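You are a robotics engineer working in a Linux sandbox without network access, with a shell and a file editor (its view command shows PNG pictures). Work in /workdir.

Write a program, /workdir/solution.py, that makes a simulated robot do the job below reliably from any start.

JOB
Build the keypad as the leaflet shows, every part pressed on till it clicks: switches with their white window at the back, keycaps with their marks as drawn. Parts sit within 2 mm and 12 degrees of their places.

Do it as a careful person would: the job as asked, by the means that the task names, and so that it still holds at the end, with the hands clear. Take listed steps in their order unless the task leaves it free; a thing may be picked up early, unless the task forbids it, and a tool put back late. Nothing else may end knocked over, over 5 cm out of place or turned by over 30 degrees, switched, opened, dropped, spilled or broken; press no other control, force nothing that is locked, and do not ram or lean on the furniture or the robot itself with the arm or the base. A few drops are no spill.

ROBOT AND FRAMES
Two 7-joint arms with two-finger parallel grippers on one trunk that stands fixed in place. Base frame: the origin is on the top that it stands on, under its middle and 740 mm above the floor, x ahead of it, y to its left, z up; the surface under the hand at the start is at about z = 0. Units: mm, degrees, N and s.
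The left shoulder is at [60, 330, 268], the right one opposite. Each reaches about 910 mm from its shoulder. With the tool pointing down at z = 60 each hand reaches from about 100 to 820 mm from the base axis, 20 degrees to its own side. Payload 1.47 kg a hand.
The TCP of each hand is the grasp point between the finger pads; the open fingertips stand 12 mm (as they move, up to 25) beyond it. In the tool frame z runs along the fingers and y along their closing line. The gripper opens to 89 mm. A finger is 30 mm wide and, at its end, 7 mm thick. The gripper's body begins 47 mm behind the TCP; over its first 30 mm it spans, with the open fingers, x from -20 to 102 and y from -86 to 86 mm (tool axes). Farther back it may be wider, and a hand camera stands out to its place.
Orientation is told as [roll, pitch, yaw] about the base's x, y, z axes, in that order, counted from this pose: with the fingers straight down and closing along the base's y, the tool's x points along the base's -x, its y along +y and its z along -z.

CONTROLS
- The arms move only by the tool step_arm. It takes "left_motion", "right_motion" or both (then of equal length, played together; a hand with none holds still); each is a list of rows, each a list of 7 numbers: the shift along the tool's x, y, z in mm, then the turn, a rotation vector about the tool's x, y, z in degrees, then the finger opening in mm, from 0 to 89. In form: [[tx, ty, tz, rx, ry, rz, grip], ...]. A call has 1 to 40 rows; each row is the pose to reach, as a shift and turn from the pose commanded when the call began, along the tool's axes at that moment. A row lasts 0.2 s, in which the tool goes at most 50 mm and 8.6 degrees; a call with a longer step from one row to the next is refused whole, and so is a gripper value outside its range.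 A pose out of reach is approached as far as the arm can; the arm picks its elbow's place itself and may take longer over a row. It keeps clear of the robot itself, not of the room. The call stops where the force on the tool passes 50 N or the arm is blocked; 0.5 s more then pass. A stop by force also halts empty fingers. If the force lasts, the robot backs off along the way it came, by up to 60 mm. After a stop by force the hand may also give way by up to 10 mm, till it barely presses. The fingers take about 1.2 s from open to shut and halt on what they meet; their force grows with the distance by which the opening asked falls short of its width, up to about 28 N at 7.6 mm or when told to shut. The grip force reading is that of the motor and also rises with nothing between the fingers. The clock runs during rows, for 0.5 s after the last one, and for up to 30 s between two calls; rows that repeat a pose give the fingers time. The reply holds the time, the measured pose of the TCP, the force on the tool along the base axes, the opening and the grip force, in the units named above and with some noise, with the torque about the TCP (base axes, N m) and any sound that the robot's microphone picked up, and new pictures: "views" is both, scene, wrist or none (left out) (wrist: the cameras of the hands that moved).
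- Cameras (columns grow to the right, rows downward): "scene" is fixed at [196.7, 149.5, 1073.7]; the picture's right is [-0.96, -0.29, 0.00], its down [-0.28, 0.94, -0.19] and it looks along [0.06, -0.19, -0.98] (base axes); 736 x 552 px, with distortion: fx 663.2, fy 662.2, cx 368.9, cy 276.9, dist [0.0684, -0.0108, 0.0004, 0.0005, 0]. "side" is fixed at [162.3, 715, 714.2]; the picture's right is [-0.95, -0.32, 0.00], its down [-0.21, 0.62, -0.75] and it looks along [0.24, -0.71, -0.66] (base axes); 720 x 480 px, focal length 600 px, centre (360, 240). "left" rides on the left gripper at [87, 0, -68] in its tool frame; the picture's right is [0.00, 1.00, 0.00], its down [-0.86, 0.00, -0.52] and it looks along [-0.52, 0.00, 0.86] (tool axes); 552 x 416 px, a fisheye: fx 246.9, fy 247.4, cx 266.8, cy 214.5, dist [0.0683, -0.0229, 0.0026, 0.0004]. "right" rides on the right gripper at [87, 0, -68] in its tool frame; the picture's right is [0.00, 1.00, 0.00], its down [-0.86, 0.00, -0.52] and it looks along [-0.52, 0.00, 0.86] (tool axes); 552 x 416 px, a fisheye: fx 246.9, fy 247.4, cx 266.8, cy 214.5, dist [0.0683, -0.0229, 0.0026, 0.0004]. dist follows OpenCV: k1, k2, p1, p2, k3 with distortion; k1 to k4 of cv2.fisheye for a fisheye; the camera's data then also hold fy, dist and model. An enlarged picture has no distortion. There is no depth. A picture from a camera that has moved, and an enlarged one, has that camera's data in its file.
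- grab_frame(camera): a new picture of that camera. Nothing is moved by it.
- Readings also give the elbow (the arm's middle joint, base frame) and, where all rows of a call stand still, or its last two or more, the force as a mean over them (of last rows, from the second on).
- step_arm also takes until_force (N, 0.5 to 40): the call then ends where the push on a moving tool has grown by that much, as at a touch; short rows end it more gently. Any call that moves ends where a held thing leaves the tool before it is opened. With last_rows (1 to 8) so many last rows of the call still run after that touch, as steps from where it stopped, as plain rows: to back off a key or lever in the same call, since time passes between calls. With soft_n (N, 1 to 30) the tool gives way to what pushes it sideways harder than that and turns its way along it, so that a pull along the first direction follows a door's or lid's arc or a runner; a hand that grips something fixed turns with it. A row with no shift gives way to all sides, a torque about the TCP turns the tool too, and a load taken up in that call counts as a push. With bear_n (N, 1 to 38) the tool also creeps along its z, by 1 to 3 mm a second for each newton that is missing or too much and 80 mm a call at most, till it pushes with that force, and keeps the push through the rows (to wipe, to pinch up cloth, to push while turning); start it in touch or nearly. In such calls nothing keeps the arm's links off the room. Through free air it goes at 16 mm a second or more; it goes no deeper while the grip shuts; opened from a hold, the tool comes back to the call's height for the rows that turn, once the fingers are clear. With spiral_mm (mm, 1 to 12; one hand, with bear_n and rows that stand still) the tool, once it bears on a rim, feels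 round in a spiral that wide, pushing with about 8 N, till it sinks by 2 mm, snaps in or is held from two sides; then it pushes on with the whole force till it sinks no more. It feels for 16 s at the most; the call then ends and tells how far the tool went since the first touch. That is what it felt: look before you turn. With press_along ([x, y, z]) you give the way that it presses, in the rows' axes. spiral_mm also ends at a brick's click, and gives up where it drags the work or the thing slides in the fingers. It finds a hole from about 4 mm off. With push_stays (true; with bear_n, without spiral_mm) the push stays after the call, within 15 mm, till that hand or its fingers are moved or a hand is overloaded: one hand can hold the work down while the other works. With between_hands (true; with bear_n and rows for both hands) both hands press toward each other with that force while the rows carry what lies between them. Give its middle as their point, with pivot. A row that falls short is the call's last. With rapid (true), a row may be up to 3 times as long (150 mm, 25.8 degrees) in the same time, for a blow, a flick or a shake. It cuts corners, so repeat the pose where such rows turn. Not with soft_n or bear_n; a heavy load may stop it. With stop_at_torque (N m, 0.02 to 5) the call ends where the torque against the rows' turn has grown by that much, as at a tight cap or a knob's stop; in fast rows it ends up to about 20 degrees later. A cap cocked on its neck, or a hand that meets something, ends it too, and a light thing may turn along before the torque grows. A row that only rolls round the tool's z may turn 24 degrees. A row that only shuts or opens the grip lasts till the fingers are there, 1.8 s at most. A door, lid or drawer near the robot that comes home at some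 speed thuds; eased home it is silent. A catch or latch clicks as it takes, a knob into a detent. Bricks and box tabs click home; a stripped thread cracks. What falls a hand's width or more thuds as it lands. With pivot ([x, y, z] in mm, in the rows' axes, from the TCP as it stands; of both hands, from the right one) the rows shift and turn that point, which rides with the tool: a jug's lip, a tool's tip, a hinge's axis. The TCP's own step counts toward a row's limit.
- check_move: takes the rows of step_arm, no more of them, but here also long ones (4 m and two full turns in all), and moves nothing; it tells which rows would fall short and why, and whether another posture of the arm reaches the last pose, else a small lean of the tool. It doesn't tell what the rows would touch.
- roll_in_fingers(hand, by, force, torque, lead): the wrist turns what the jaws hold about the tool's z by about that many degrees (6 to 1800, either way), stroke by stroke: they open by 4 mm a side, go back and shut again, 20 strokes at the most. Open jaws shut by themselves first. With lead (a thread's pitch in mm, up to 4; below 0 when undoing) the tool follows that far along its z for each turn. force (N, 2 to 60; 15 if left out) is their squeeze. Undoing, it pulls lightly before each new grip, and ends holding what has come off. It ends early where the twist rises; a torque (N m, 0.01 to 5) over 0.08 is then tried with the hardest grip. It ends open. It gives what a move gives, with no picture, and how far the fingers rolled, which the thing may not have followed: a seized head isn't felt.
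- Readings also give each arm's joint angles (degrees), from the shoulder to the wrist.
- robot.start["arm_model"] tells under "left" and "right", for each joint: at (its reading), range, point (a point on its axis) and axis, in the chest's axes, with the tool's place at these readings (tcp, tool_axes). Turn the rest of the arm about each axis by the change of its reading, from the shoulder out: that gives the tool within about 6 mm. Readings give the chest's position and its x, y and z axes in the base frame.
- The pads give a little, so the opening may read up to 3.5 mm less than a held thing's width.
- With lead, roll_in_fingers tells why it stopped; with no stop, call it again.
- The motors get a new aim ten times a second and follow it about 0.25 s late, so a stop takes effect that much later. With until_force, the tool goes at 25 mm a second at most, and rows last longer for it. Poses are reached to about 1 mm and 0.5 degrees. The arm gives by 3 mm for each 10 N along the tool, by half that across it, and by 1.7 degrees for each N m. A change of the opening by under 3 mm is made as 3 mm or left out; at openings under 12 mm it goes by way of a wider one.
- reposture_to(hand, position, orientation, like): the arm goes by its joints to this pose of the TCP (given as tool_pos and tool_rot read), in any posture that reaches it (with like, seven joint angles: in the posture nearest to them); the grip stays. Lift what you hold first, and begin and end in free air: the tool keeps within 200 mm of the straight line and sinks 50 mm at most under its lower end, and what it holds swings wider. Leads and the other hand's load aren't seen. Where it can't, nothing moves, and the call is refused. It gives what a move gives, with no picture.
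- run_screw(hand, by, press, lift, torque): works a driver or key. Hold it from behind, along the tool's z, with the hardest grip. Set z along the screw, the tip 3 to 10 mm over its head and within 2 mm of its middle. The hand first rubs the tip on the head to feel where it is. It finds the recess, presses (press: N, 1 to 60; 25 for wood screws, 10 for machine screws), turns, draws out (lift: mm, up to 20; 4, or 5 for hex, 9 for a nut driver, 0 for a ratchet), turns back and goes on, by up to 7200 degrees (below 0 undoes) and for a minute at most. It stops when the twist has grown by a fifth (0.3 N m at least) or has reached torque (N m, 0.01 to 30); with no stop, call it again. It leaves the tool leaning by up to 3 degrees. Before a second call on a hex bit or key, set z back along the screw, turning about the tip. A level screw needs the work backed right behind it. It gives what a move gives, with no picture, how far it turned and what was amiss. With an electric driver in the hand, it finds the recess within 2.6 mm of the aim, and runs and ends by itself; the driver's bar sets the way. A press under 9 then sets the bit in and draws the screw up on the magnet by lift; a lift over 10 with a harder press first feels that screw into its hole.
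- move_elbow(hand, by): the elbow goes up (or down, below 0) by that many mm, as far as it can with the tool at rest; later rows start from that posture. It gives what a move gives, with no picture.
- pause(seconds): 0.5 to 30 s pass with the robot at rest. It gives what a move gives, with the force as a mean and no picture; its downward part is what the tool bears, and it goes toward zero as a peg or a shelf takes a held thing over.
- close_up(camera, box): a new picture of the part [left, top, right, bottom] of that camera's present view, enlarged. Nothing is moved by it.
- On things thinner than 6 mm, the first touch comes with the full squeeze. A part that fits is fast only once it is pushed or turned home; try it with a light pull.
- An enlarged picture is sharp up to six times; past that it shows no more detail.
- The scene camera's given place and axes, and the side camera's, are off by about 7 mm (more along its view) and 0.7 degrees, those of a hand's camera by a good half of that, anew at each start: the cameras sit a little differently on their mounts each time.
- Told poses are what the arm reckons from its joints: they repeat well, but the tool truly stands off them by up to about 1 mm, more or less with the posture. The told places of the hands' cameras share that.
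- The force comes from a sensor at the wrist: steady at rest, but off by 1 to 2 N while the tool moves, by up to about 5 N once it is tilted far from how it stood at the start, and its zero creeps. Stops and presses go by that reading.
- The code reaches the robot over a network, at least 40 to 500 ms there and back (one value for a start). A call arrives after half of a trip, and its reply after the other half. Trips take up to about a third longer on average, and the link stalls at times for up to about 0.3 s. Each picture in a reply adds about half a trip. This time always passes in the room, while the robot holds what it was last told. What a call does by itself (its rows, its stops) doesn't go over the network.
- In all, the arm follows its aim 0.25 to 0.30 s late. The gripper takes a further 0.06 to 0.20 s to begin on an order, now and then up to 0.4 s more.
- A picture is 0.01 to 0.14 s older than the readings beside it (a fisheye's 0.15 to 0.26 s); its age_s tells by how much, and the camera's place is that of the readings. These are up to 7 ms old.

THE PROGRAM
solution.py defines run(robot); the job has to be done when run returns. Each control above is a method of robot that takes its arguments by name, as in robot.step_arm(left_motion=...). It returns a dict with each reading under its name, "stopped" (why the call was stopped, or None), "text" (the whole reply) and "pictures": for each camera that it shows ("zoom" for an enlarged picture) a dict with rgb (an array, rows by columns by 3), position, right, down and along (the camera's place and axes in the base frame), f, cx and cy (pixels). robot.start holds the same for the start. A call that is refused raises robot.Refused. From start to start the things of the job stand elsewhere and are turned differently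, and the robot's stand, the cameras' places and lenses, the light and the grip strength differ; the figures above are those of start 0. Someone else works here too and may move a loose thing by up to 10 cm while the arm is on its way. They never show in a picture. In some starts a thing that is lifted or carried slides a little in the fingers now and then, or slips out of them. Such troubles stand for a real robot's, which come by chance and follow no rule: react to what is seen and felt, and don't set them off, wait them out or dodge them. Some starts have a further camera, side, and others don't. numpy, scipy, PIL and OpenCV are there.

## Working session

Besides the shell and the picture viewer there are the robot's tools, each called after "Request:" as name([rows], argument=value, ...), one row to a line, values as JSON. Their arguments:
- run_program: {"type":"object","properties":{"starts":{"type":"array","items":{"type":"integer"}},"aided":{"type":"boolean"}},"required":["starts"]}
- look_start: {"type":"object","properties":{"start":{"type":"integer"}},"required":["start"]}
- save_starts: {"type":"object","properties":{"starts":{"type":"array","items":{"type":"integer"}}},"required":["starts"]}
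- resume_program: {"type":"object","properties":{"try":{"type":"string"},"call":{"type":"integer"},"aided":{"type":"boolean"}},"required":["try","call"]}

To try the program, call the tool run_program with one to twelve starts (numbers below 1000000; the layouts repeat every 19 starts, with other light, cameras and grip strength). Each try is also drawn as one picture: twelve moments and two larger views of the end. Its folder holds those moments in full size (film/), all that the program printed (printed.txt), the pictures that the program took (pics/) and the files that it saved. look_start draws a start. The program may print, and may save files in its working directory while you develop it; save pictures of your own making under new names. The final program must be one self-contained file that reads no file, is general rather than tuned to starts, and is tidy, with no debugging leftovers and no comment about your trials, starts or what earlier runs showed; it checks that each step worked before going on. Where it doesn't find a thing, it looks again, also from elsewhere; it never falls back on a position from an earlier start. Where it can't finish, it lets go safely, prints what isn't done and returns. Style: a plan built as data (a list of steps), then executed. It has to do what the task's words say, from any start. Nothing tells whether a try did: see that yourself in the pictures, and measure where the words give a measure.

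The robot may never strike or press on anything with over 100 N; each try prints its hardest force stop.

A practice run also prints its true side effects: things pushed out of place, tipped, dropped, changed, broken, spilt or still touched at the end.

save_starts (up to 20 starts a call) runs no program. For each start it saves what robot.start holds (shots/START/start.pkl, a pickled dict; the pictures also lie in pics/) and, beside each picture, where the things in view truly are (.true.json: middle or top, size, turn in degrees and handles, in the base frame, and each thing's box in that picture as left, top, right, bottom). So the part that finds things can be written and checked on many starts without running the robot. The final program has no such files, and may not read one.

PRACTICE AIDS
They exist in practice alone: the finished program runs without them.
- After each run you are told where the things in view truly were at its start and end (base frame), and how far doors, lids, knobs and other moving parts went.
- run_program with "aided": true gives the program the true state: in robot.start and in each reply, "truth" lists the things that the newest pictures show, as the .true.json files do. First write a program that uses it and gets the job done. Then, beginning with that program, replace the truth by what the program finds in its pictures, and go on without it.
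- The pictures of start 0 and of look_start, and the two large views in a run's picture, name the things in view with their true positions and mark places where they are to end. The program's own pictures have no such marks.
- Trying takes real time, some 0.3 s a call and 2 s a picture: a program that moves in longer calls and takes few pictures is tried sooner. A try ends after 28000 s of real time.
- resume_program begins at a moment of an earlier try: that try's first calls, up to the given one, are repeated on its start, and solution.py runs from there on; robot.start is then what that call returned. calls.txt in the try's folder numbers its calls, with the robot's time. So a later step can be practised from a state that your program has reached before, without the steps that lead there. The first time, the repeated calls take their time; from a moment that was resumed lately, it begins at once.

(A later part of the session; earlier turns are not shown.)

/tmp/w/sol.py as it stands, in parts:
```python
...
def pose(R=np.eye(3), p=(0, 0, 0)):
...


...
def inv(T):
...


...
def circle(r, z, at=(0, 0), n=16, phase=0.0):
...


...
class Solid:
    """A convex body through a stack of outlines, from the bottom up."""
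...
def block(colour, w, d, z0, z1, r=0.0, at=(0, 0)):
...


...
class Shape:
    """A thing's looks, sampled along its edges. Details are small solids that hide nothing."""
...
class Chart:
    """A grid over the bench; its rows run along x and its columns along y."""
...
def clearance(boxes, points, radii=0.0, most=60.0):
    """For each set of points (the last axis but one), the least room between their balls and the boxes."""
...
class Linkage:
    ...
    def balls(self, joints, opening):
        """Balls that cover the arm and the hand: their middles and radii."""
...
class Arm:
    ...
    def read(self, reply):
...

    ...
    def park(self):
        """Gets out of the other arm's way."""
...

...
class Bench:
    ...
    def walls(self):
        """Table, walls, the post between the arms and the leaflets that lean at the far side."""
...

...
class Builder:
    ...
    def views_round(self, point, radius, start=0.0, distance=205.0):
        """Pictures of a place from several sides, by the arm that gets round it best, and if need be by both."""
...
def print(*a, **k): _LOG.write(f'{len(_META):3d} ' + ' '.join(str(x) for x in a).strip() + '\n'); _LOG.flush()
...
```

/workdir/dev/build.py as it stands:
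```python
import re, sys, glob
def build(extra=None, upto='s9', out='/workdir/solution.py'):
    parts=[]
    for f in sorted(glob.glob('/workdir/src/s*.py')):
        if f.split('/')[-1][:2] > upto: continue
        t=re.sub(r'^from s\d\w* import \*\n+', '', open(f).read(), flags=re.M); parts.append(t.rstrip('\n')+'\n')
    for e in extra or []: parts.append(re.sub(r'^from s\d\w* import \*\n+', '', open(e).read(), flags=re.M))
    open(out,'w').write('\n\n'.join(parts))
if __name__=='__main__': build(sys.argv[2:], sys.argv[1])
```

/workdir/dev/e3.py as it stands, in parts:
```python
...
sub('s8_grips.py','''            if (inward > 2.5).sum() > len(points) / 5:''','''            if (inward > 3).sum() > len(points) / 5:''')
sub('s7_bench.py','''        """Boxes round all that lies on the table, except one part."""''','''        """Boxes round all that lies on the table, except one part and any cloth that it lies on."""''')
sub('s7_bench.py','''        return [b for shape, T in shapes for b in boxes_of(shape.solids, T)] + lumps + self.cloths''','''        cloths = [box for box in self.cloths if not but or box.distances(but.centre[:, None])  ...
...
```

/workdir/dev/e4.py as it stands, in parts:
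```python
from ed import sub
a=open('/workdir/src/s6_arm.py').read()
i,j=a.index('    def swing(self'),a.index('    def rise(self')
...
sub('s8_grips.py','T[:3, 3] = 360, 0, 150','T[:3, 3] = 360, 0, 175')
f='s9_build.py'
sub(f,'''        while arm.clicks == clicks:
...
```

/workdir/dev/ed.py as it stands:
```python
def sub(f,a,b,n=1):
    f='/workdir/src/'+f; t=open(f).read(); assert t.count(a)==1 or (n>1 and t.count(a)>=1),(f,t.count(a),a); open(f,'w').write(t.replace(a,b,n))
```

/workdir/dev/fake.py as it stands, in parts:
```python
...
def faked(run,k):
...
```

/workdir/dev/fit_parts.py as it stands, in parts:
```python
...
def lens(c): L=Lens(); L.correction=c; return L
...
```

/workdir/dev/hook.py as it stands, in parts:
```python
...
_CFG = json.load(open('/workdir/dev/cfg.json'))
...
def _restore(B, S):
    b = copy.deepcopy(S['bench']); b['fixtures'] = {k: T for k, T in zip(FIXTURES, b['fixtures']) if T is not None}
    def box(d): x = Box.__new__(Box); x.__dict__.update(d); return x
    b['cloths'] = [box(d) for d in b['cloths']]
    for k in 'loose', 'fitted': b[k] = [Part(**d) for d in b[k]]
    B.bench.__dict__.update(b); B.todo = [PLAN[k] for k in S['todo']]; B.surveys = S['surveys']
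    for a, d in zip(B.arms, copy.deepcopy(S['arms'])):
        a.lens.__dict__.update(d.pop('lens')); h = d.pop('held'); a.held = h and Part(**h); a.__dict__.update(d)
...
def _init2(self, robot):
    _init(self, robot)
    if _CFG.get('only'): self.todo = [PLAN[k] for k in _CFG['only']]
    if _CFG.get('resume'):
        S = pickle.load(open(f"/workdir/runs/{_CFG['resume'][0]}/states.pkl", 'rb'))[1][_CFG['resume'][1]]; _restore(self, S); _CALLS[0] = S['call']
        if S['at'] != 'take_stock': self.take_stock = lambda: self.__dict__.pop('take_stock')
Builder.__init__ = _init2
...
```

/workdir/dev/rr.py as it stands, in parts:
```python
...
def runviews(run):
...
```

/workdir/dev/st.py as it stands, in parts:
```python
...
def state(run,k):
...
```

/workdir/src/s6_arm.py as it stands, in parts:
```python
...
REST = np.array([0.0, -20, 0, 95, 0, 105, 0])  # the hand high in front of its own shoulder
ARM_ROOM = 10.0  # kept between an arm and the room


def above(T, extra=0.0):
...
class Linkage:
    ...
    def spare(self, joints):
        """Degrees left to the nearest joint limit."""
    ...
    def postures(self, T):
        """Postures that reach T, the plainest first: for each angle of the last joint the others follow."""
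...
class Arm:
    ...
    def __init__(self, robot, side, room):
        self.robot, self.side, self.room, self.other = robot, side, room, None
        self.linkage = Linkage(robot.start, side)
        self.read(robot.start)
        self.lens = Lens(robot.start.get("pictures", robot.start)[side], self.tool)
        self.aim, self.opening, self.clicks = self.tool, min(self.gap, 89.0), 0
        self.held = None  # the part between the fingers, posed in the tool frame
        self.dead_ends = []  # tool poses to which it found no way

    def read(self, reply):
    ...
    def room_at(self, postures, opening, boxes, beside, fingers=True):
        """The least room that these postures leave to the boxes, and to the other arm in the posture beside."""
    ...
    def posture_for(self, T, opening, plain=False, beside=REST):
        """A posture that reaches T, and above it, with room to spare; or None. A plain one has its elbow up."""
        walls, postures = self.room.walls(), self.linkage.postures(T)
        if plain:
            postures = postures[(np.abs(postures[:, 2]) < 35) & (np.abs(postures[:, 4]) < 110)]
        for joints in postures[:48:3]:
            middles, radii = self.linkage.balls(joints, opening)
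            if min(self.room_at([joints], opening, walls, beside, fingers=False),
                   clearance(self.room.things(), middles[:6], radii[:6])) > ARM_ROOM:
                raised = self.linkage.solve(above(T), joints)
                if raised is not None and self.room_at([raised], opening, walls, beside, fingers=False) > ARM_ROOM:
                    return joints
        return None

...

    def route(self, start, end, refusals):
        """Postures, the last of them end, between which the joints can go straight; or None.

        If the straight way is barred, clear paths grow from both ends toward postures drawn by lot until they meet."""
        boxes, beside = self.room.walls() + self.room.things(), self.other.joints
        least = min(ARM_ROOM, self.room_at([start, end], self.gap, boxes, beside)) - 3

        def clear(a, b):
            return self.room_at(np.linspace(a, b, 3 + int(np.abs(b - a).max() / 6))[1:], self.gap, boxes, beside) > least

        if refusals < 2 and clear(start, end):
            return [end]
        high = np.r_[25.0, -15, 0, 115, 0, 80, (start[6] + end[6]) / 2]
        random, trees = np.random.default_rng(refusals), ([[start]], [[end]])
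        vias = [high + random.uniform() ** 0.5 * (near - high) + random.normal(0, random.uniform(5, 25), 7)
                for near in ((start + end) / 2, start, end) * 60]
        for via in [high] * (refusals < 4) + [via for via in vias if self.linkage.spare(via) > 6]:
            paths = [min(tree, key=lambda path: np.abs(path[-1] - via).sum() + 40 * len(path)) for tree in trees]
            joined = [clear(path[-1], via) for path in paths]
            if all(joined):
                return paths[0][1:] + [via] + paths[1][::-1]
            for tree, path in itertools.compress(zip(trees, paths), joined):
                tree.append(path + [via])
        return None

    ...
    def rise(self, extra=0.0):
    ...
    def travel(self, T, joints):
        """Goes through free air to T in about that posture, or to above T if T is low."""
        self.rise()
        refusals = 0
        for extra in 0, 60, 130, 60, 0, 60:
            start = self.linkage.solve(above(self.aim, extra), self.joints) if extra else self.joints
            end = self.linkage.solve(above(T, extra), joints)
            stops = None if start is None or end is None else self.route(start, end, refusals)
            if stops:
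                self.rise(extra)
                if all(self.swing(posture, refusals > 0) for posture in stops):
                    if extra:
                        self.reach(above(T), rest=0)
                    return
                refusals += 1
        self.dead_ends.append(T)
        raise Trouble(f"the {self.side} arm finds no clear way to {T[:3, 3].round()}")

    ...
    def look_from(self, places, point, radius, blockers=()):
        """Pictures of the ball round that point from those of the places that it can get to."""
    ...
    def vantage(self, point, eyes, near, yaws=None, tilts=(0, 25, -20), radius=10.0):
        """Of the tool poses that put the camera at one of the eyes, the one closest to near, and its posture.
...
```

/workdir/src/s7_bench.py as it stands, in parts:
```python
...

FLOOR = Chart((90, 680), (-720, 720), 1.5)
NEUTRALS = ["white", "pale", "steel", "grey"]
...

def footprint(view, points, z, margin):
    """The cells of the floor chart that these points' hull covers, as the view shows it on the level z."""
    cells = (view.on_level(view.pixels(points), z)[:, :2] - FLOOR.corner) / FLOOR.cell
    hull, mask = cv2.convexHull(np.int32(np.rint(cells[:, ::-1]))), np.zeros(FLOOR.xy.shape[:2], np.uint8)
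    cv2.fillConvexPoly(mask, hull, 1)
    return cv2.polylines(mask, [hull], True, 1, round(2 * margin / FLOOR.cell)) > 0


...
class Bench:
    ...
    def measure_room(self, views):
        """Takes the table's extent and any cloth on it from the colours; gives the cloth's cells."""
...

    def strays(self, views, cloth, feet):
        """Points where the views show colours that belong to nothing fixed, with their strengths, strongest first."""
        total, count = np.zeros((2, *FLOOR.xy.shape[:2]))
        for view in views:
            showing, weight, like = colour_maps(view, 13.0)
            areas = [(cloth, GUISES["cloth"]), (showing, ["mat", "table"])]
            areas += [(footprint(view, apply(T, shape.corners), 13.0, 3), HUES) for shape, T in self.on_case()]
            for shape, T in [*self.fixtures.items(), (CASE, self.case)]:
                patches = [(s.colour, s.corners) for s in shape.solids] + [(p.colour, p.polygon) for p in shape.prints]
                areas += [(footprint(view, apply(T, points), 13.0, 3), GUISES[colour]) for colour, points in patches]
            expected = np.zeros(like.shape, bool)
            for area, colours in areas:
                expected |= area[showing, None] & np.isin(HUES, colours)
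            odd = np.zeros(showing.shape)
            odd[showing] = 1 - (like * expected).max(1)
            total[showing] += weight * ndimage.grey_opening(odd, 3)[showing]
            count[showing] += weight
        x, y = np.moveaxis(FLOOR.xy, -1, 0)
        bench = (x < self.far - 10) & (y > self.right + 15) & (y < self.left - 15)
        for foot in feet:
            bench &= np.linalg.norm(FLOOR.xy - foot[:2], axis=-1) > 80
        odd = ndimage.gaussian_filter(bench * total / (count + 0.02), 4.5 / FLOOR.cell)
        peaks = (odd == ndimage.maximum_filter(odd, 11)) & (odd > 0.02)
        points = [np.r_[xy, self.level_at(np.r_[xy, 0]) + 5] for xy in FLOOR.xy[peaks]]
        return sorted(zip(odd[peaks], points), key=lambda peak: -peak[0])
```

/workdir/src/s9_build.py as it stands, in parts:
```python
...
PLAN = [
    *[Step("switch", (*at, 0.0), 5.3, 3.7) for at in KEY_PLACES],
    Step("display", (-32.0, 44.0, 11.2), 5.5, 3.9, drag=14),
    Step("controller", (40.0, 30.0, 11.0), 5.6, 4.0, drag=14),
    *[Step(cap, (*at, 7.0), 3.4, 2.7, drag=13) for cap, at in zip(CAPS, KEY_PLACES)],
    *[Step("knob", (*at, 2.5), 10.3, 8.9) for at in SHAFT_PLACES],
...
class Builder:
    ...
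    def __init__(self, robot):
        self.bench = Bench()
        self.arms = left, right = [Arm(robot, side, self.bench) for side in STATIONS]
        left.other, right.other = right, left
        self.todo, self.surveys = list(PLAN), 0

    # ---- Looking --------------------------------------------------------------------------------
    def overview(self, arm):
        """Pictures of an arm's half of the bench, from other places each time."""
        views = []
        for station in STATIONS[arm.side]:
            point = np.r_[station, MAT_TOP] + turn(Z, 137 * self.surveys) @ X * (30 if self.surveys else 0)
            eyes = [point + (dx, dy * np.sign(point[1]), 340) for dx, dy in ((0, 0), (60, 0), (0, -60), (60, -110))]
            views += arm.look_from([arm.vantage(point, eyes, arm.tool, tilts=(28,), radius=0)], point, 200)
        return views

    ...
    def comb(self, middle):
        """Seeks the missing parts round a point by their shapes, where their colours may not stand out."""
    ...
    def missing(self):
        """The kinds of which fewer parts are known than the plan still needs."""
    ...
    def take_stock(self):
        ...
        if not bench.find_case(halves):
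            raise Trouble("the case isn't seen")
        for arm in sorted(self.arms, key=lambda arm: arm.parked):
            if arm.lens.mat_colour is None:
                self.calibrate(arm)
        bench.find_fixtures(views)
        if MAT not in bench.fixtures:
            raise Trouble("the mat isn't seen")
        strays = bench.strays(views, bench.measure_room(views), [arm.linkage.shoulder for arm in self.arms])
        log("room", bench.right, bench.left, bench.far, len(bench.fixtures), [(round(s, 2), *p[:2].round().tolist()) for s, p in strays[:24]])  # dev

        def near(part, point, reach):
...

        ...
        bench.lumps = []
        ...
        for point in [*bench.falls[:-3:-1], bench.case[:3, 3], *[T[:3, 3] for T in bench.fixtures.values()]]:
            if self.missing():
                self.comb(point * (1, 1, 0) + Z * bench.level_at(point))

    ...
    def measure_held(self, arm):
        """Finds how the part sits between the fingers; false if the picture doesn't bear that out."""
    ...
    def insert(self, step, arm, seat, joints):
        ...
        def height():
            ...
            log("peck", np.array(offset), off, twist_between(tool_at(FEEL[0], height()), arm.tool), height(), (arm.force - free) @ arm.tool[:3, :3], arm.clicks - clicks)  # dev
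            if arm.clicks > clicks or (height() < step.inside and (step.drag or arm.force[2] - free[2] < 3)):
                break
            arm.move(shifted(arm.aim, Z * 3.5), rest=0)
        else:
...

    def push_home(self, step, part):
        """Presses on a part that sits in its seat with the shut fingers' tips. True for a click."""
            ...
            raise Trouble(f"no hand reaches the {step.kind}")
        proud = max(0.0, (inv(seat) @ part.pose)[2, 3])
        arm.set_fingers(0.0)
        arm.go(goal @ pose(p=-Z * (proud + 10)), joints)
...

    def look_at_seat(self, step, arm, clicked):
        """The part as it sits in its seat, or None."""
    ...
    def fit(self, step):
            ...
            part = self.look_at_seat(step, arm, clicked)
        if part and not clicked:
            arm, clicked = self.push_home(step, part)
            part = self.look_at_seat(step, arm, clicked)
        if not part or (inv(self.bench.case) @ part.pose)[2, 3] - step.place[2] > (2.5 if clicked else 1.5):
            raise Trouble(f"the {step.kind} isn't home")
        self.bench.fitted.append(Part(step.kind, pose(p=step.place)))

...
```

```bash
cd /workdir/dev; python - <<'EOF'
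from ed import sub
sub('s6_arm.py','''        random, trees = np.random.default_rng(refusals), ([[start]], [[end]])
        vias = [high + random.uniform() ** 0.5 * (near - high) + random.normal(0, random.uniform(5, 25), 7)
                for near in ((start + end) / 2, start, end) * 60]
        for via in [high] * (refusals < 4) + [via for via in vias if self.linkage.spare(via) > 6]:
''','''        drawn = [high + LOT.uniform() ** 0.5 * (near - high) + LOT.normal(0, LOT.uniform(5, 25), 7)
                 for near in ((start + end) / 2, start, end) * 50]
        vias = [high] * (refusals < 4) + drawn[:12] + self.trail[:-9:-1] + [high] * (refusals < 4) + drawn[12:]
        trees = [[start]], [[end]]
        for via in (via for via in vias if self.linkage.spare(via) > 3):
''')
sub('s6_arm.py','''clear paths grow from both ends toward postures drawn by lot until they meet."""''','''clear paths grow from both ends until they meet: toward postures drawn by lot,
        and back the way that the arm came."""''')
sub('s6_arm.py','''ARM_ROOM = 10.0  # kept between an arm and the room
''','''ARM_ROOM = 10.0  # kept between an arm and the room
LOT = np.random.default_rng(0)
''')
sub('s6_arm.py','''        self.dead_ends = []  # tool poses to which it found no way
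''','''        self.trail, self.dead_ends = [], []  # postures that it swung between; tool poses to which it found no way
''')
sub('s6_arm.py','''                self.rise(extra)
                if all(''','''                self.rise(extra)
                self.trail += [self.joints, *stops]
                if all(''')
sub('s6_arm.py','''postures = postures[(np.abs(postures[:, 2]) < 35) & (np.abs(postures[:, 4]) < 110)]''','''postures = postures[(np.abs(postures[:, [0, 2, 4]]) < (100, 35, 110)).all(1)]''')
EOF
(timeout 500 python t_near3.py 1 22 > /tmp/n1.txt 2>&1 &) ; sleep 3; timeout 500 python t_near3.py 2 22 | cut -c1-200; sleep 30; cat /tmp/n1.txt | cut -c1-200
```

```text
59 -193 views 3 5s 15 | l yellow cap c7.1 w17.4 tip[0. 0. 2.] lean0 axy tool0 J3,5=85,-82 the right arm finds no clear way to [ 396. -330.  478.] 1 0 15s
34 96 views 2 8s 14 | l yellow cap c15.0 w17.6 tip[-12.5   0.    8.4] lean30 axy tool30 J3,5=-10,142 ok 30 4 15s
48 -427 views 2 9s 13 | r yellow cap c15.9 w17.5 tip[ 9.2  0.  12. ] lean45 axy tool45 J3,5=-8,-160 the right arm finds no clear way to [ -29. -408.   83.] 1 0 16s
119 60 views 3 2s 12 | r yellow cap c13.0 w17.6 tip[-12.5   0.    8.4] lean30 axy tool30 J3,5=25,21 ok 9 0 6s
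85 163 views 3 5s 7 | l yellow cap c6.8 w17.4 tip[0. 0. 2.] lean0 axy tool0 J3,5=74,-132 ok 21 0 7s
115 449 views 2 8s 9 | l yellow cap c5.3 w23.0 tip[-0.1 -0.1  2. ] lean0 axx tool0 J3,5=-49,148 ok 29 0 23s
154 265 views 3 2s 8 | r yellow cap c8.2 w17.0 tip[-1.6  0.   5.6] lean15 axy tool15 J3,5=30,-13 ok 11 0 4s
159 -28 views 3 1s 9 | l yellow cap c5.7 w17.4 tip[0. 0. 2.] lean0 axy tool0 J3,5=64,-32 ok 12 0 2s
117 -90 views 3 3s 8 | l yellow cap c9.9 w17.0 tip[0.  1.6 5.6] lean15 axx tool15 J3,5=63,-35 ok 10 0 7s
95 185 views 2 7s 4 | l yellow cap c6.3 w17.4 tip[0. 0. 2.] lean0 axy tool0 J3,5=53,-158 ok 21 0 8s
35 -443 views 3 8s 8 | r yellow cap c11.2 w17.0 tip[1.6 0.  5.6] lean15 axy tool15 J3,5=-87,119 ok 36 0 14s
145 -110 views 3 1s 9 | l yellow cap c6.0 w17.4 tip[0. 0. 2.] lean0 axy tool0 J3,5=65,-54 ok 12 0 2s
97 432 views 2 4s 7 | l yellow cap c11.5 w17.0 tip[-1.6  0.   5.6] lean15 axy tool15 J3,5=-87,136 ok 23 0 7s
162 -181 views 3 1s 8 | l yellow cap c5.5 w17.4 tip[0. 0. 2.] lean0 axy tool0 J3,5=54,-47 ok 10 0 2s
144 -87 views 3 3s 6 | r yellow cap c4.4 w16.7 tip[0. 0. 5.] lean0 axx tool0 J3,5=-2,-1 ok 7 0 4s
24 243 views 2 9s 7 | r yellow cap c16.3 w17.5 tip[ 0.   9.2 12. ] lean45 axx tool45 J3,5=28,-132 ok 19 0 15s
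40 -93 views 3 9s 12 | l yellow cap c16.1 w17.4 tip[0.  5.3 8.8] lean30 axx tool30 J3,5=80,-54 ok 17 0 19s
59 240 views 2 6s 6 | l yellow cap c16.7 w17.4 tip[0.  5.3 8.8] lean30 axx tool30 J3,5=88,67 ok 9 0 11s
93 462 views 2 8s 7 | l yellow cap c13.4 w17.0 tip[0.  1.6 5.6] lean15 axx tool15 J3,5=84,145 ok 27 1 12s
129 40 views 3 1s 9 | l yellow cap c7.2 w17.0 tip[-1.6  0.   5.6] lean15 axy tool15 J3,5=-13,34 ok 10 0 4s
44 451 views 2 10s 12 | None  0 0 25s
37 119 views 2 7s 10 | l yellow cap c8.5 w17.0 tip[-1.6  0.   5.6] lean15 axy tool15 J3,5=-0,-127 ok 22 0 12s
112 401 views 2 6s 5 | None  0 0 15s
99 -39 views 3 3s 8 | r yellow cap c13.5 w17.1 tip[-2.2  0.   8.2] lean30 axy tool30 J3,5=-21,38 ok 8 0 6s
109 -230 views 3 5s 11 | r yellow cap c11.5 w17.0 tip[-1.6  0.   5.6] lean15 axy tool15 J3,5=89,-135 ok 21 0 7s
96 10 views 2 4s 11 | None  0 0 8s
122 276 views 2 3s 6 | l yellow cap c17.1 w17.4 tip[0.  5.3 8.8] lean30 axx tool30 J3,5=91,64 ok 10 0 5s

112 401 views 2 14s 5 | None  0 0 25s
99 -39 views 3 7s 8 | r yellow cap c13.5 w17.1 tip[-2.2  0.   8.2] lean30 axy tool30 J3,5=-21,38 ok 8 0 10s
A view is left out: the right arm finds no clear way to [ -67. -236.  130.].
109 -230 views 2 14s 5 | r yellow cap c11.5 w17.0 tip[-1.6  0.   5.6] lean15 axy tool15 J3,5=89,-135 ok 20 0 18s
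96 10 views 2 8s 11 | None  0 0 17s
122 276 views 2 6s 6 | l yellow cap c17.1 w17.4 tip[0.  5.3 8.8] lean30 axx tool30 J3,5=91,64 ok 10 0 11s
140 -296 views 3 7s 7 | l yellow cap c13.5 w17.6 tip[-12.5   0.    8.4] lean30 axy tool30 J3,5=24,13 ok 10 0 12s
148 347 views 3 4s 8 | r yellow cap c14.1 w17.4 tip[0.  5.3 8.8] lean30 axx tool30 J3,5=44,-12 ok 11 0 9s
A view is left out: the right arm finds no clear way to [ -75. -187.  130.].
91 -217 views 2 17s 7 | r yellow cap c13.0 w17.0 tip[-0.  -1.6  5.6] lean15 axx tool15 J3,5=87,-120 ok 23 0 23s
```

```bash
cd /workdir/dev; cat > t_near4.py <<'EOF'
from fake import *
B,F=faked('026_start16',25); bench=B.bench; bench.cloths=[]; bench.loose=[]
p=np.array([59,-193,5.]); print(len(B.views_round(p,38)))
for c in F.calls: print(c)
a=B.arms[1]
def detail(j):
    m,r=a.linkage.balls(j,89); o,s=a.other.linkage.balls(a.other.joints,a.other.gap)
    return [round(float(clearance([b],m,r)),0) for b in bench.walls()], round(float(clearance([a.linkage.foot],m[4:],r[4:]))), round((np.linalg.norm(m[:,None]-o,axis=-1)-r[:,None]-s).min())
for q in a.trail: print(q.round(),detail(q))
for k in range(3):
    try: a.park(); print('parked')
    except Trouble as e: print(e)
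EOF
python t_near4.py
```

```text
3
('step', 'left', array([ 43.,  44.,  42.,  87., -17.,  54., 115.]))
('rep', 'left', array([21., 12., 21., 91., -9., 79., 58.]))
('rep', 'left', array([  0., -20.,   0.,  95.,   0., 105.,   0.]))
('rep', 'right', array([ 33., -64.,  35., 169.,  17.,  86., -48.]))
('step', 'right', array([ 33., -64.,  35., 169.,  17.,  86., -48.]))
('rep', 'right', array([  25.,  -15.,    0.,  115.,    0.,   80., -102.]))
('rep', 'right', array([  30.,  -46.,    1.,  173.,   13.,   76., -156.]))
('step', 'right', array([  30.,  -45.,    1.,  173.,   13.,   74., -156.]))
('step', 'right', array([  30.,  -46.,    1.,  173.,   13.,   76., -156.]))
('step', 'right', array([  29.,  -52.,    0.,  165.,   12.,   89., -153.]))
('rep', 'right', array([  55.,  -46.,   -1.,  169.,    0.,   81., -147.]))
('rep', 'right', array([  92.,  -43.,   18.,  175.,  -20.,   69., -105.]))
('rep', 'right', array([  93.,  -54.,   24.,  162.,   20.,   71., -124.]))
('step', 'right', array([  95.,  -48.,   28.,  169.,   25.,   58., -124.]))
('step', 'right', array([  95.,  -48.,   28.,  169.,   25.,   58., -124.]))
[  1. -20.  -0.  95.  -0. 105.   0.] ([60.0, 60.0, 60.0, 60.0, 60.0, 60.0], 60, 471)
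[ 33. -64.  35. 169.  17.  86. -48.] ([60.0, 60.0, 60.0, 60.0, 50.0, 60.0], 20, 347)
[ 33. -64.  35. 169.  17.  86. -48.] ([60.0, 60.0, 60.0, 60.0, 50.0, 60.0], 20, 347)
[  25.  -15.    0.  115.    0.   80. -102.] ([60.0, 60.0, 60.0, 60.0, 60.0, 60.0], 60, 343)
[  30.  -46.    1.  173.   13.   76. -156.] ([60.0, 60.0, 60.0, 60.0, 60.0, 60.0], 20, 449)
[  29.  -52.    0.  165.   12.   89. -153.] ([60.0, 60.0, 60.0, 60.0, 60.0, 60.0], 20, 428)
[  55.  -46.   -1.  169.    0.   81. -147.] ([60.0, 60.0, 60.0, 60.0, 60.0, 60.0], 21, 373)
[  92.  -43.   18.  175.  -20.   69. -105.] ([59.0, 48.0, 60.0, 60.0, 19.0, 60.0], 23, 335)
[  93.  -54.   24.  162.   20.   71. -124.] ([60.0, -0.0, 60.0, 60.0, 17.0, 60.0], 37, 330)
the right arm finds no clear way to [ 396. -330.  478.]
parked
parked
```

```bash
cd /workdir/dev; python - <<'EOF'
from ed import sub
sub('s6_arm.py','''        least = min(ARM_ROOM, self.room_at([start, end], self.gap, boxes, beside)) - 3

''','''        least = min(ARM_ROOM, self.room_at([start, end], self.gap, boxes, beside)) - 3
        if least < min(ARM_ROOM, self.room_at([self.joints], self.gap, boxes, beside)) - 8:
            return None

''')
sub('s7_bench.py','''FLOOR = Chart((90, 680), (-720, 720), 1.5)''','''FLOOR = Chart((0, 680), (-720, 720), 1.5)''')
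sub('s7_bench.py','''    def strays(self, views, cloth, feet):''','''    def strays(self, views, cloth):''')
sub('s7_bench.py','''        for foot in feet:
            bench &= np.linalg.norm(FLOOR.xy - foot[:2], axis=-1) > 80
''','')
sub('s7_bench.py','''def footprint(view''','''def stand_shape(shoulders):
    """The post and the arms' feet, drawn a little too large."""
    feet = [Solid("white", circle(72, 0, at), circle(72, 330, at)) for at in shoulders]
    return Shape(feet + [block("black", 140, 130, 0, 900)], spacing=100)


def footprint(view''')
sub('s9_build.py','''        self.todo, self.surveys = list(PLAN), 0
''','''        self.stand = stand_shape([arm.linkage.shoulder for arm in self.arms])
        self.todo, self.surveys = list(PLAN), 0
''')
sub('s9_build.py','''            views += arm.look_from([arm.vantage(point, eyes, arm.tool, tilts=(28,), radius=0)], point, 200)
''','''            place = arm.vantage(point, eyes, arm.tool, tilts=(28,), radius=0)
            views += arm.look_from([place], point, 200, [(self.stand, pose())])
''')
sub('s9_build.py','''bench.strays(views, bench.measure_room(views), [arm.linkage.shoulder for arm in self.arms])''','''bench.strays(views, bench.measure_room(views))''')
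sub('s9_build.py','''            if self.missing():
                self.comb(''','''            if self.todo[0].kind in self.missing() - {part.kind for part in bench.loose}:
                self.comb(''')
EOF
cat > t_str2.py <<'EOF'
from rr import *
import s7_bench, pickle, st
rows=[]
for run,k0,k1,s in (('026_start6',88,97,8),('026_start16',174,183,26),('026_start2',1,10,1),('026_start31',1,10,1)):
    M,get=runviews('/workdir/runs/'+run); B=st.state(run,s); V=[get(k) for k in range(k0,k1+1)]; V=[v for v in V if v.meta['radius']==200]
    for v in V:
        a=[a for a in B.arms if a.side==v.meta['side']][0]; v.lens.mount=a.lens.mount; v.lens.mat_colour=a.lens.mat_colour; v.blockers.append((B.stand,pose()))
    b=B.bench; old=(b.right,b.left,b.far,len(b.cloths)); S=b.strays(V,b.measure_room(V))
    print(run,old,(b.right,b.left,b.far,len(b.cloths)),len(S),[(round(float(s),2),int(p[0]),int(p[1])) for s,p in S if p[0]<150 and s>0.03])
EOF
python t_str2.py
```

```text
026_start6 (np.float64(-586.5), np.float64(604.5), 483.0, 43) (np.float64(-586.5), np.float64(604.5), 483.0, 41) 16 [(0.56, 87, 163)]
026_start16 (np.float64(-613.5), np.float64(556.5), 531.0, 35) (np.float64(-613.5), np.float64(556.5), 531.0, 40) 7 [(0.92, 138, -259)]
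026_start2 (np.float64(-582.0), np.float64(604.5), 532.5, 36) (np.float64(-582.0), np.float64(604.5), 532.5, 36) 18 []
026_start31 (np.float64(-585.0), np.float64(604.5), 531.0, 35) (np.float64(-583.5), np.float64(604.5), 531.0, 35) 21 []
```

```bash
cd /workdir/dev; python - <<'EOF'
from ed import sub
sub('s6_arm.py','''        if least < min(ARM_ROOM, self.room_at([self.joints], self.gap, boxes, beside)) - 8:
            return None
''','''        if least < at_least:
            return None
''')
sub('s6_arm.py','''    def route(self, start, end, refusals):''','''    def route(self, start, end, refusals, at_least):''')
sub('s6_arm.py','''self.route(start, end, refusals)
''','''self.route(start, end, refusals, 3 if extra else -30)
''')
EOF
timeout 300 python t_near3.py 2 4 | cut -c1-200; cd ..; grep -n "isn't home" runs/026_start5/log.txt; dev/lg 026_start5 '.' 118 132 | grep -v STATE | cut -c1-200 | head -50
```

```text
A view is left out: the right arm finds no clear way to [ -56. -130.  128.].
59 -193 views 2 3s 9 | l yellow cap c7.1 w17.4 tip[0. 0. 2.] lean0 axy tool0 J3,5=85,-82 ok 11 0 5s
34 96 views 2 4s 8 | l yellow cap c15.0 w17.6 tip[-12.5   0.    8.4] lean30 axy tool30 J3,5=-10,142 ok 28 4 8s
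48 -427 views 2 5s 10 | r yellow cap c15.9 w17.5 tip[ 9.2  0.  12. ] lean45 axy tool45 J3,5=-8,-160 ok 27 0 8s
119 60 views 3 1s 8 | r yellow cap c13.5 w17.6 tip[-12.5   0.    8.4] lean30 axy tool30 J3,5=25,21 ok 12 0 4s
192:128 Trouble: the display isn't home.
118 case 2 [-0.01 0.02 0.2 -0.15 0.09 0.04] 29.86 0.81
118 peck [0. 0.] [-0.34 -0.05] [-0.31 0.04 -0. -0.17 -0.06 0.07] 3.32 [-0.56 -0.2 -0.03] 0
118 press 0.0 0.0 [0. 0. 0.]
118 press 0.5 0.66 [-0.44 -1.46 0.]
118 press 0.5 1.74 [-0.49 0.38 0.]
118 press 0.5 3.77 [-1.11 0.45 0.]
118 press 0.6 5.72 [-0.61 -1.52 0.]
118 press 0.6 7.15 [-1. -0.85 0.]
118 press 0.7 8.97 [-1.63 -1.52 0.01]
118 press 1.7 9.81 [-1.98 -1.53 0.01]
118 pressed True 1.7 [-1.95 -1.52 9.82]
118 height -0.08 [-0.29 0.12] 1
120 case 1 [-0.21 0.12 0.26 -0.04 -0.01 -0.01] 30.12 0.81
120 seated [-0.03 0.03 0.32 -0.29 0.03 -0.13] 0.81
120 ==== step display (-32.0, 44.0, 11.2)
120 pick right display [407.63 237.65 13.33] 20.59 11.41 15.9 [-12.1 0. 1.22] [-0.26 0. -0.97]
122 refit 0.86 0.85 [-2.46 0.81 -2.12 0.66 1.25 -0.47]
122 REPLY right 902 ["stopped in row 6 (right hand): the force on the tool changed by as much as was asked; the commanded pose now lies on the row's line, as far along as
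122 arrived [0.31 -0.61 -2.01 -0.1 0.07 0.07] [-1. 0.9 0.7]
122 shut [0.2 -0.4 -1.55 -0.09 0.6 0.12] 16.4 15.9 [-3.31 -5.96 12.8]
123 held 16.4 [-0.19 -0.18 -2.29] [-0.15 1.71 0.29] 0.72 [0.59, 0.6, 0.46]
124 case 1 [0.02 0.28 0.01 -0.14 -0.15 -0.04] 30.13 0.72
125 held 16.4 [0.06 -0.15 -0.07] [-0.4 -0.16 0.35] 0.8 [0.8, 0.69, 0.8]
126 case 2 [-0.02 0.03 0.02 -0.05 -0.1 -0.01] 30.15 0.72
126 peck [0. 0.] [-0.16 -0.15] [-0.25 0.47 0.14 0.36 0.72 0.01] 3.62 [-5.41 -0.77 -11.27] 0
126 height 2.01 [-0.74 0.53] 0
128 case 1 [0.01 0.15 -0.05 0.09 -0.04 -0.17] 30.1 0.7
128 seated [0.03 0.27 3.55 -0.8 -0.26 -1.06] 0.25
128 Trouble: the display isn't home.
```

```bash
cd /workdir; dev/lg 026_start5 '.' 128 160 | grep -v STATE | cut -c1-200 | head -40; cd dev; python rr.py 026_start5 122 125 127 128
```

```text
128 case 1 [0.01 0.15 -0.05 0.09 -0.04 -0.17] 30.1 0.7
128 seated [0.03 0.27 3.55 -0.8 -0.26 -1.06] 0.25
128 Trouble: the display isn't home.
138 room -532.5 654.0 531.0 3 [((0.95), 434.0, 390.0), ((0.93), 381.0, -224.0), ((0.92), 237.0, -296.0), ((0.91), 484.0, -106.0), ((0.87), 340.0, -146.0), ((0.8), 340.0, 
140 inspect 2 [361.5 607.5 5.] None 0.0 0.0
143 inspect 3 [313.5 67.5 34.69] display 0.83 0.18 [313.4 70.36 38.71] 97.37 49.64
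143 ==== step display (-32.0, 44.0, 11.2)
143 pick left display [312.27 71.32 38.91] 97.37 30.05 39.9 [-0. -0.84 12.65] [-0. -0.97 0.26]
145 refit 0.85 0.84 [0.14 0.01 0.18 -0.42 -0.16 0.09]
145 arrived [-0.03 -0.05 0.48 0. 0.05 -0.26] [0.6 -0.6 0.9]
145 shut [-0.02 -0.05 0.38 0. 0.05 -0.26] 40.0 39.9 [0.65 -0.56 0.88]
146 held 40.0 [-0.62 0.06 1.45] [0. -0.03 -0.33] 0.85 [0.85, 0.58, 0.85]
146 handover left [0.11 -0.24 -0.97] 15.9 [0. 0. -2.45] [0. 0. -1.]
147 held 40.0 [-0.05 -0.02 0.01] [0.01 0.12 -0.21] 0.84 [0.84, 0.84, 0.84]
149 refit 0.85 0.81 [0.26 0.56 -0.24 -0.65 -0.57 -0.26]
149 arrived [-0.05 -0.39 0.38 -0. -0.24 -0.12] [-0.4 3.9 -1.7]
149 shut [0.13 -0.39 0.3 -0. -0.24 -0.12] 16.4 15.9 [-0.24 3.86 -1.88]
150 held 16.4 [-0.17 -0.15 -0.02] [0.39 -0. -0.17] 0.74 [0.74, 0.73, 0.73]
151 case 1 [-0.18 0.02 0.4 -0.11 -0.03 -0.13] 30.09 0.74
152 held 16.4 [-0.19 -0.03 0.06] [-0.24 -0.02 -0.24] 0.78 [0.78, 0.78, 0.78]
153 case 2 [-0. -0. -0.01 -0.06 -0.03 -0.] 30.08 0.74
153 peck [0. 0.] [-0.59 0.18] [0.7 -0.07 -0.01 -0.11 0.42 -0.07] 0.07 [-2.66 -2.18 -8.3] 1
153 height 0.07 [0.7 -0.07] 1
155 case 1 [-0.08 0.19 -0.6 0.09 0.02 -0.16] 29.48 0.75
155 seated [0.25 -0.12 -0.3 0.5 0.03 -0.01] 0.88
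155 ==== step controller (40.0, 30.0, 11.0)
155 pick left controller [434.56 390.29 11.04] 21.6 5.6 17.8 [0. 0. -2.93] [0. 0. -1.]
157 refit 0.77 0.79 [-0.17 -0.37 -0.02 -0.88 -0.04 0.82]
157 arrived [-0. 0.16 -0.21 0.11 -0.16 0.] [0.5 -0.5 0.8]
157 shut [-0. 0.16 -0.21 0.11 -0.16 0.] 18.1 17.8 [0.55 -0.53 0.86]
158 held 18.1 [-0.37 -0.19 0.09] [-0.33 -0.3 0.23] 0.72 [0.72, 0.71, 0.71]
159 case 1 [0.18 -0.91 0.32 0.05 -0.07 0.13] 29.8 0.63
160 held 18.1 [-0.07 -0.04 0.01] [-0.04 -0.58 0.15] 0.7 [0.7, 0.69, 0.68]
```

View /workdir/dev/v.png

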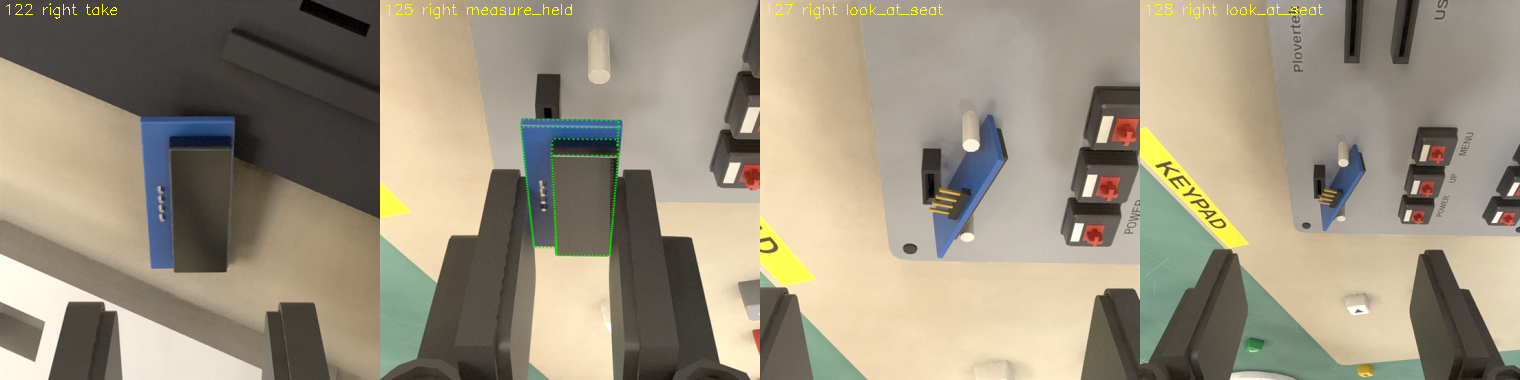

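```bash
cd /workdir; for f in runs/02[2-6]*/log.txt; do awk -v f=$f '/==== step/{on=($4=="display"||$4=="controller")} on&&/ (pick|handover|peck|height|seated|Trouble)/{print f,$0}' $f; done | sed -e 's/runs.//; s/.log.txt//; s/  */ /g; s/\[ /[/g; s/ \]/]/g' | cut -c1-150
```

```text
022_start0 179 STATE 20 pick_one call 769 t [1138.1]
022_start0 179 pick left display [473.66 111.69 14.35] 3.15 4.04 42.0 [4.79 7.53 -3.53] [0. -0.05 -1.]
022_start0 184 STATE 21 pick_one call 801 t [1183.9]
022_start0 184 pick left display [253.93 3.38 11.04] 29.82 6.22 39.9 [0. 13.5 -4.59] [0. 0. -1.]
022_start0 190 peck [0. 0.] [-0.04 0.15] [0.02 -0.12 0.08 0.14 -0.3 -0.11] 2.28 [0.5 1.82 -8.88] 0
022_start0 190 height -0.75 [0.29 -0.07] 1
022_start0 192 seated [-0.17 -0.34 -0.07 -1.67 -0.57 0.9] 0.88
022_start0 192 STATE 23 pick_one call 836 t [1232.0]
022_start0 192 pick left controller [331.31 272.44 13.88] 0.29 4.3 17.8 [0. 0. -2.93] [0. 0. -1.]
022_start0 198 peck [0. 0.] [-0.44 -1.56] [0.46 0.13 0. -0.09 0.8 -0.05] 4.4 [-1.54 -0.05 -12.16] 0
022_start0 200 peck [-0.27 0.48] [0.3 1.35] [0.55 0.77 -0.02 0.04 0.08 -0.13] 4.83 [-2.12 -1.86 -11.14] 0
022_start0 202 peck [0.28 -0.48] [0.86 -0.28] [0.75 -0.45 0.02 0.06 0.29 0.21] 5.07 [-2.74 -1.16 -10.49] 0
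022_start0 204 peck [0.34 1.05] [1.08 0.52] [2.74 1.69 -0.04 -0.55 -0.32 0.] 5.23 [-1.59 2.04 -11.86] 0
022_start0 206 peck [-1.1 0.] [-0.39 -0.56] [0.32 -0.16 0.01 -0.15 0.28 0.06] 4.12 [-1.99 -1.04 -11.46] 0
022_start0 208 peck [0.34 -1.05] [0.38 -0.24] [1.79 0.25 0.01 0.08 0.35 -0.26] 4.97 [-0.98 -1.19 -12.07] 0
022_start0 210 peck [1.53 0.74] [1.69 0.63] [1.52 1.22 -0.01 0.94 -1.05 0.06] 2.15 [-1.71 -2.37 -15.09] 0
022_start0 210 height 1.35 [1.74 1.18] 0
022_start0 212 seated [-0.24 0.11 1.82 -0.29 -0.76 -0.73] 0.83
022_start0 214 seated [-0.43 -0.12 0.05 0.56 -0.03 -0.77] 0.83
022_start1 166 STATE 19 pick_one call 697 t [1081.4]
022_start1 166 pick right display [433.82 121.19 10.98] 30.22 8.63 39.9 [0. 5.25 -3.57] [-0. -0.26 -0.97]
022_start1 172 peck [0. 0.] [0.12 0.28] [0.38 0.1 0.01 0.31 -0.5 0.1] -0.0 [-3.76 -0.25 -8.56] 1
022_start1 172 height -0.0 [0.38 0.1] 1
022_start1 174 seated [-0.08 -0.04 -0.5 -2.1 -0.02 -0.33] 0.89
022_start1 174 STATE 21 pick_one call 734 t [1133.4]
022_start1 174 pick right controller [441.19 271.86 14.49] 1.4 6.35 17.8 [6. 0. -2.93] [0. 0. -1.]
022_start1 180 peck [0. 0.] [-0.39 0.21] [-0.55 -0.18 0.04 0.08 0.41 0.1] 2.03 [-0.54 -2.47 -11.24] 0
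022_start1 180 height 0.73 [-0.51 0.04] 1
022_start1 182 seated [-0.11 -0.11 1.33 0.21 2.73 0.6] 0.78
022_start4 119 STATE 13 pick_one call 508 t [676.5]
022_start4 119 pick left display [472.87 147.96 14.11] 4.05 3.69 42.67 [-4.65 10.92 -3.92] [0. -0.07 -1.]
022_start4 124 STATE 14 pick_one call 546 t [722.9]
022_start4 124 pick left display [239.08 4.62 11.1] 30.26 7.7 39.9 [0. 13.5 -4.59] [0. 0. -1.]
022_start4 130 peck [0. 0.] [0. -0.1] [-0.3 0.04 0.07 -0.29 0.25 -0.08] -1.15 [0.95 -1.09 -8.74] 1
022_start4 130 height -1.15 [-0.3 0.04] 1
022_start4 132 seated [0.01 0.17 -0.26 -2.46 -0.03 0.54] 0.92
022_start4 132 STATE 16 pick_one call 578 t [766.3]
022_start4 132 pick right controller [325.51 307.21 4.99] 173.2 13.56 15.94 [1.5 0. -3.55] [-0. 0. 1.]
022_start4 135 handover right [0.01 1. 0.] 17.8 [0. 0. -1.93] [0. 0. -1.]
022_start4 142 peck [0. 0.] [-0.47 -0.08] [-1.15 -0.26 -0. 0.31 -0.26 0.1] 3.65 [0.58 2.3 -10.77] 0
022_start4 142 height -0.45 [-0.94 -0.25] 1
022_start4 144 seated [0.18 -0.04 1.03 0.05 -0.43 0.4] 0.83
022_start8 152 STATE 16 pick_one call 648 t [862.7]
022_start8 152 pick right display [399.56 113.87 10.63] 30.15 9.88 39.9 [0. 13.5 -3.09] [0. 0. -1.]
022_start8 158 peck [0. 0.] [0.09 -0.12] [-0.29 -0.22 0.1 0.11 0.42 0.1] -0.77 [-1.89 0.5 -9.96] 1
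022_start8 158 height -0.77 [-0.29 -0.22] 1
022_start8 160 seated [0.22 0.04 -0.4 -1.72 -0.01 -0.13] 0.9
022_start8 160 STATE 18 pick_one call 679 t [901.7]
022_start8 160 pick right controller [483.85 183.51 14.57] 5.39 7.1 17.8 [0. 0. -1.93] [0. 0. -1.]
022_start8 166 peck [0. 0.] [0.44 0.47] [-0.41 -0.28 -0.01 -0.09 0.49 -0.18] 3.65 [-0.99 -1.44 -11.59] 0
022_start8 166 height 3.65 [-0.54 -0.23] 0
022_start8 168 seated [0.07 0.09 4.21 -1.4 0.34 -0.69] 0.71
022_start8 170 seated [0.11 0.07 -0.35 -1.19 0.12 0.29] 0.82
026_start16 123 STATE 13 pick_one call 566 t [752.6]
026_start16 123 pick left display [477.87 70.55 10.58] 30.4 6.62 39.9 [0. 13.5 -4.59] [0. 0. -1.]
026_start16 129 peck [0. 0.] [-0.18 0.15] [-0.38 0.36 0.14 -0.07 0.58 -0.09] -0.4 [-2.11 0.04 -8.72] 1
026_start16 129 height -0.4 [-0.38 0.36] 1
026_start16 131 seated [-0.39 -0.08 0.06 -1.24 -0.19 0.03] 0.92
026_start16 131 STATE 15 pick_one call 611 t [803.2]
026_start16 131 pick left controller [467.69 250.73 13.93] 0.32 7.49 17.8 [-15. 0. -5.93] [0. 0. -1.]
026_start16 137 STATE 16 pick_one call 649 t [850.2]
026_start16 137 pick right controller [253.6 19.59 13.92] 0.33 4.57 17.8 [0. 0. -2.93] [0. 0. -1.]
026_start16 143 peck [0. 0.] [0.13 -0.14] [0.42 -0.57 -0.01 -0.4 0.53 -0.01] 4.45 [-3. 1.25 -11.13] 0
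026_start16 145 peck [-0.27 0.48] [-0.79 0.85] [0.62 0.29 -0. -0.6 -0.82 0.02] 3.2 [-3.27 4.67 -11.42] 0
026_start16 145 height 1.4 [0.83 0.5] 1
026_start16 147 seated [0.21 0.28 0.73 0.2 1.58 0.85] 0.8
026_start2 138 STATE 15 pick_one call 589 t [842.5]
026_start2 138 pick left display [471.04 92.58 11.34] 30.14 6.89 39.9 [0. 13.5 -4.59] [0. 0. -1.]
026_start2 144 peck [0. 0.] [0.06 -0.09] [-0.13 -0.17 0.08 0.15 0.34 0.06] -0.5 [1.09 0.85 -9.95] 1
026_start2 144 height -0.5 [-0.13 -0.17] 1
026_start2 146 seated [0.26 0.19 -0.45 -1.93 0.14 -0.39] 0.91
026_start2 146 STATE 17 pick_one call 617 t [879.6]
026_start2 146 pick left controller [403.78 322.23 13.95] 0.22 5.56 17.8 [0. 0. -2.93] [0. 0. -1.]
026_start2 152 peck [0. 0.] [0.18 0.11] [-0.7 0.39 0.01 0.49 -0.37 0.06] 2.26 [1.31 -2.83 -11.7] 0
026_start2 152 height 0.66 [-0.62 0.17] 1
026_start2 154 seated [-0.16 -0.06 1.49 -0.82 0.54 -0.] 0.77
026_start26 121 STATE 14 pick_one call 519 t [780.3]
026_start26 121 pick right display [377.11 -152.69 10.65] 30.24 7.79 39.9 [0. 13.5 -4.59] [0. 0. -1.]
026_start26 127 peck [0. 0.] [0.32 0.14] [1.13 -0.02 0.23 -0.2 -1.02 0.15] 0.12 [-4.12 -1.39 -6.53] 1
026_start26 127 height 0.12 [1.13 -0.02] 1
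026_start26 129 seated [-0.04 -0.11 -0.39 -2.87 -0.02 -0.08] 0.91
026_start26 129 STATE 16 pick_one call 562 t [838.0]
026_start26 129 pick left controller [403.82 299.79 5.67] 173.3 12.59 15.94 [1.5 0. -3.55] [-0. 0. 1.]
026_start26 132 handover left [0.01 -1. 0.] 17.8 [0. 0. -2.43] [0. 0. -1.]
026_start26 139 peck [0. 0.] [-0.09 -0.11] [-0.01 -0.07 0.01 -0.01 -0.71 -0.14] 2.84 [1.47 0.06 -11.86] 0
026_start26 139 height 0.43 [-0.11 -0.1] 1
026_start26 141 seated [-0.2 -0.06 1.02 -0.13 -0.78 0.31] 0.77
026_start31 129 STATE 14 pick_one call 583 t [792.5]
026_start31 129 pick right display [484.14 62.77 10.8] 30.15 8.26 39.9 [0. 13.43 -7.83] [-0. -0.26 -0.97]
026_start31 135 peck [0. 0.] [-0.15 -0.36] [0.45 0.15 0.24 -0.01 -0.97 -0.09] -0.42 [-1.19 -1.05 -9.48] 1
026_start31 135 height -0.42 [0.45 0.15] 1
026_start31 137 seated [0.07 -0.07 -0.16 -3.16 0.04 0.46] 0.87
026_start31 137 STATE 16 pick_one call 618 t [833.6]
026_start31 137 pick left controller [326.28 330.58 13.85] 0.22 5.96 17.8 [0. 0. -2.93] [0. 0. -1.]
026_start31 143 peck [0. 0.] [-0.36 -0.14] [-0.29 0.07 0. 0.29 -0.54 0.1] 2.47 [0.82 -3.14 -12.29] 0
026_start31 143 height 0.27 [-0.38 0.05] 1
026_start31 145 seated [0.11 -0.03 1.36 0.45 -0.1 0.02] 0.84
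026_start5 120 STATE 13 pick_one call 516 t [884.9]
026_start5 120 pick right display [407.63 237.65 13.33] 20.59 11.41 15.9 [-12.1 0. 1.22] [-0.26 0. -0.97]
026_start5 126 peck [0. 0.] [-0.16 -0.15] [-0.25 0.47 0.14 0.36 0.72 0.01] 3.62 [-5.41 -0.77 -11.27] 0
026_start5 126 height 2.01 [-0.74 0.53] 0
026_start5 128 seated [0.03 0.27 3.55 -0.8 -0.26 -1.06] 0.25
026_start5 128 Trouble: the display isn't home.
026_start5 143 STATE 16 pick_one call 604 t [1030.1]
026_start5 143 pick left display [312.27 71.32 38.91] 97.37 30.05 39.9 [-0. -0.84 12.65] [-0. -0.97 0.26]
026_start5 146 handover left [0.11 -0.24 -0.97] 15.9 [0. 0. -2.45] [0. 0. -1.]
026_start5 153 peck [0. 0.] [-0.59 0.18] [0.7 -0.07 -0.01 -0.11 0.42 -0.07] 0.07 [-2.66 -2.18 -8.3] 1
026_start5 153 height 0.07 [0.7 -0.07] 1
026_start5 155 seated [0.25 -0.12 -0.3 0.5 0.03 -0.01] 0.88
026_start5 155 STATE 18 pick_one call 660 t [1124.8]
026_start5 155 pick left controller [434.56 390.29 11.04] 21.6 5.6 17.8 [0. 0. -2.93] [0. 0. -1.]
026_start5 161 peck [0. 0.] [0.04 -0.15] [0.46 -0.51 0.01 0.07 -0.06 0.18] 3.39 [-0.91 3.69 -9.99] 0
026_start5 161 height 0.49 [0.5 -0.41] 1
026_start5 163 seated [-0.11 -0.18 0.02 0.72 0.58 0.29] 0.79
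```

```bash
cd /workdir/dev; python - <<'EOF'
from ed import sub
sub('s9_build.py','''            if arm.clicks > clicks or (height() < step.inside and (step.drag or arm.force[2] - free[2] < 3)):
                break
''','''            if arm.clicks > clicks or (not step.drag and height() < step.inside and arm.force[2] - free[2] < 3):
                break
            if step.drag and height() < step.inside and self.measure_held(arm) and height() < step.inside + 0.7:
                break
''')
sub('s9_build.py','''        if part and not clicked:
            arm, clicked = self.push_home(step, part)
            part = self.look_at_seat(step, arm, clicked)
        if not part or (inv(self.bench.case) @ part.pose)[2, 3] - step.place[2] > (2.5 if clicked else 1.5):
''','''        if part and (not clicked or self.proud(step, part) > 0.9):
            arm, again = self.push_home(step, part)
            clicked |= again
            part = self.look_at_seat(step, arm, clicked)
        if not part or self.proud(step, part) > (2.5 if clicked else 1.5):
''')
sub('s9_build.py','''        proud = max(0.0, (inv(seat) @ part.pose)[2, 3])
''','''        proud = max(0.0, self.proud(step, part))
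''')
sub('s9_build.py','''    def push_home(self''','''    def proud(self, step, part):
        """How far a part stands above its place."""
        return (inv(self.bench.case) @ part.pose)[2, 3] - step.place[2]

    def push_home(self''')
t=open('hook.py').read()
t=t.replace("""        if S['at'] != 'take_stock'""","""        self.todo = self.todo[:_CFG.get('steps', 99)]
        if S['at'] != 'take_stock'""")
t=t.replace("B.bench.__dict__.update(b);","B.bench.__dict__.update(b);")
open('hook.py','w').write(t)
EOF
cd ..; grep -h " seated" runs/02[26]*/log.txt | sed 's/\[/ /; s/\]/ /' | awk '{print int($5*4+100.5)/4-25}' | sort -n | uniq -c | tr '\n' ';'; echo '{"resume":["026_start2",17],"steps":1}' > dev/cfg.json; python dev/build.py s9 dev/hook.py
```

```text
      6 -0.5;     13 -0.25;     14 0;     46 0.25;     28 0.5;     24 0.75;      9 1;      3 1.25;      1 1.5;      1 1.75;      1 3.5;      1 4.25;
```

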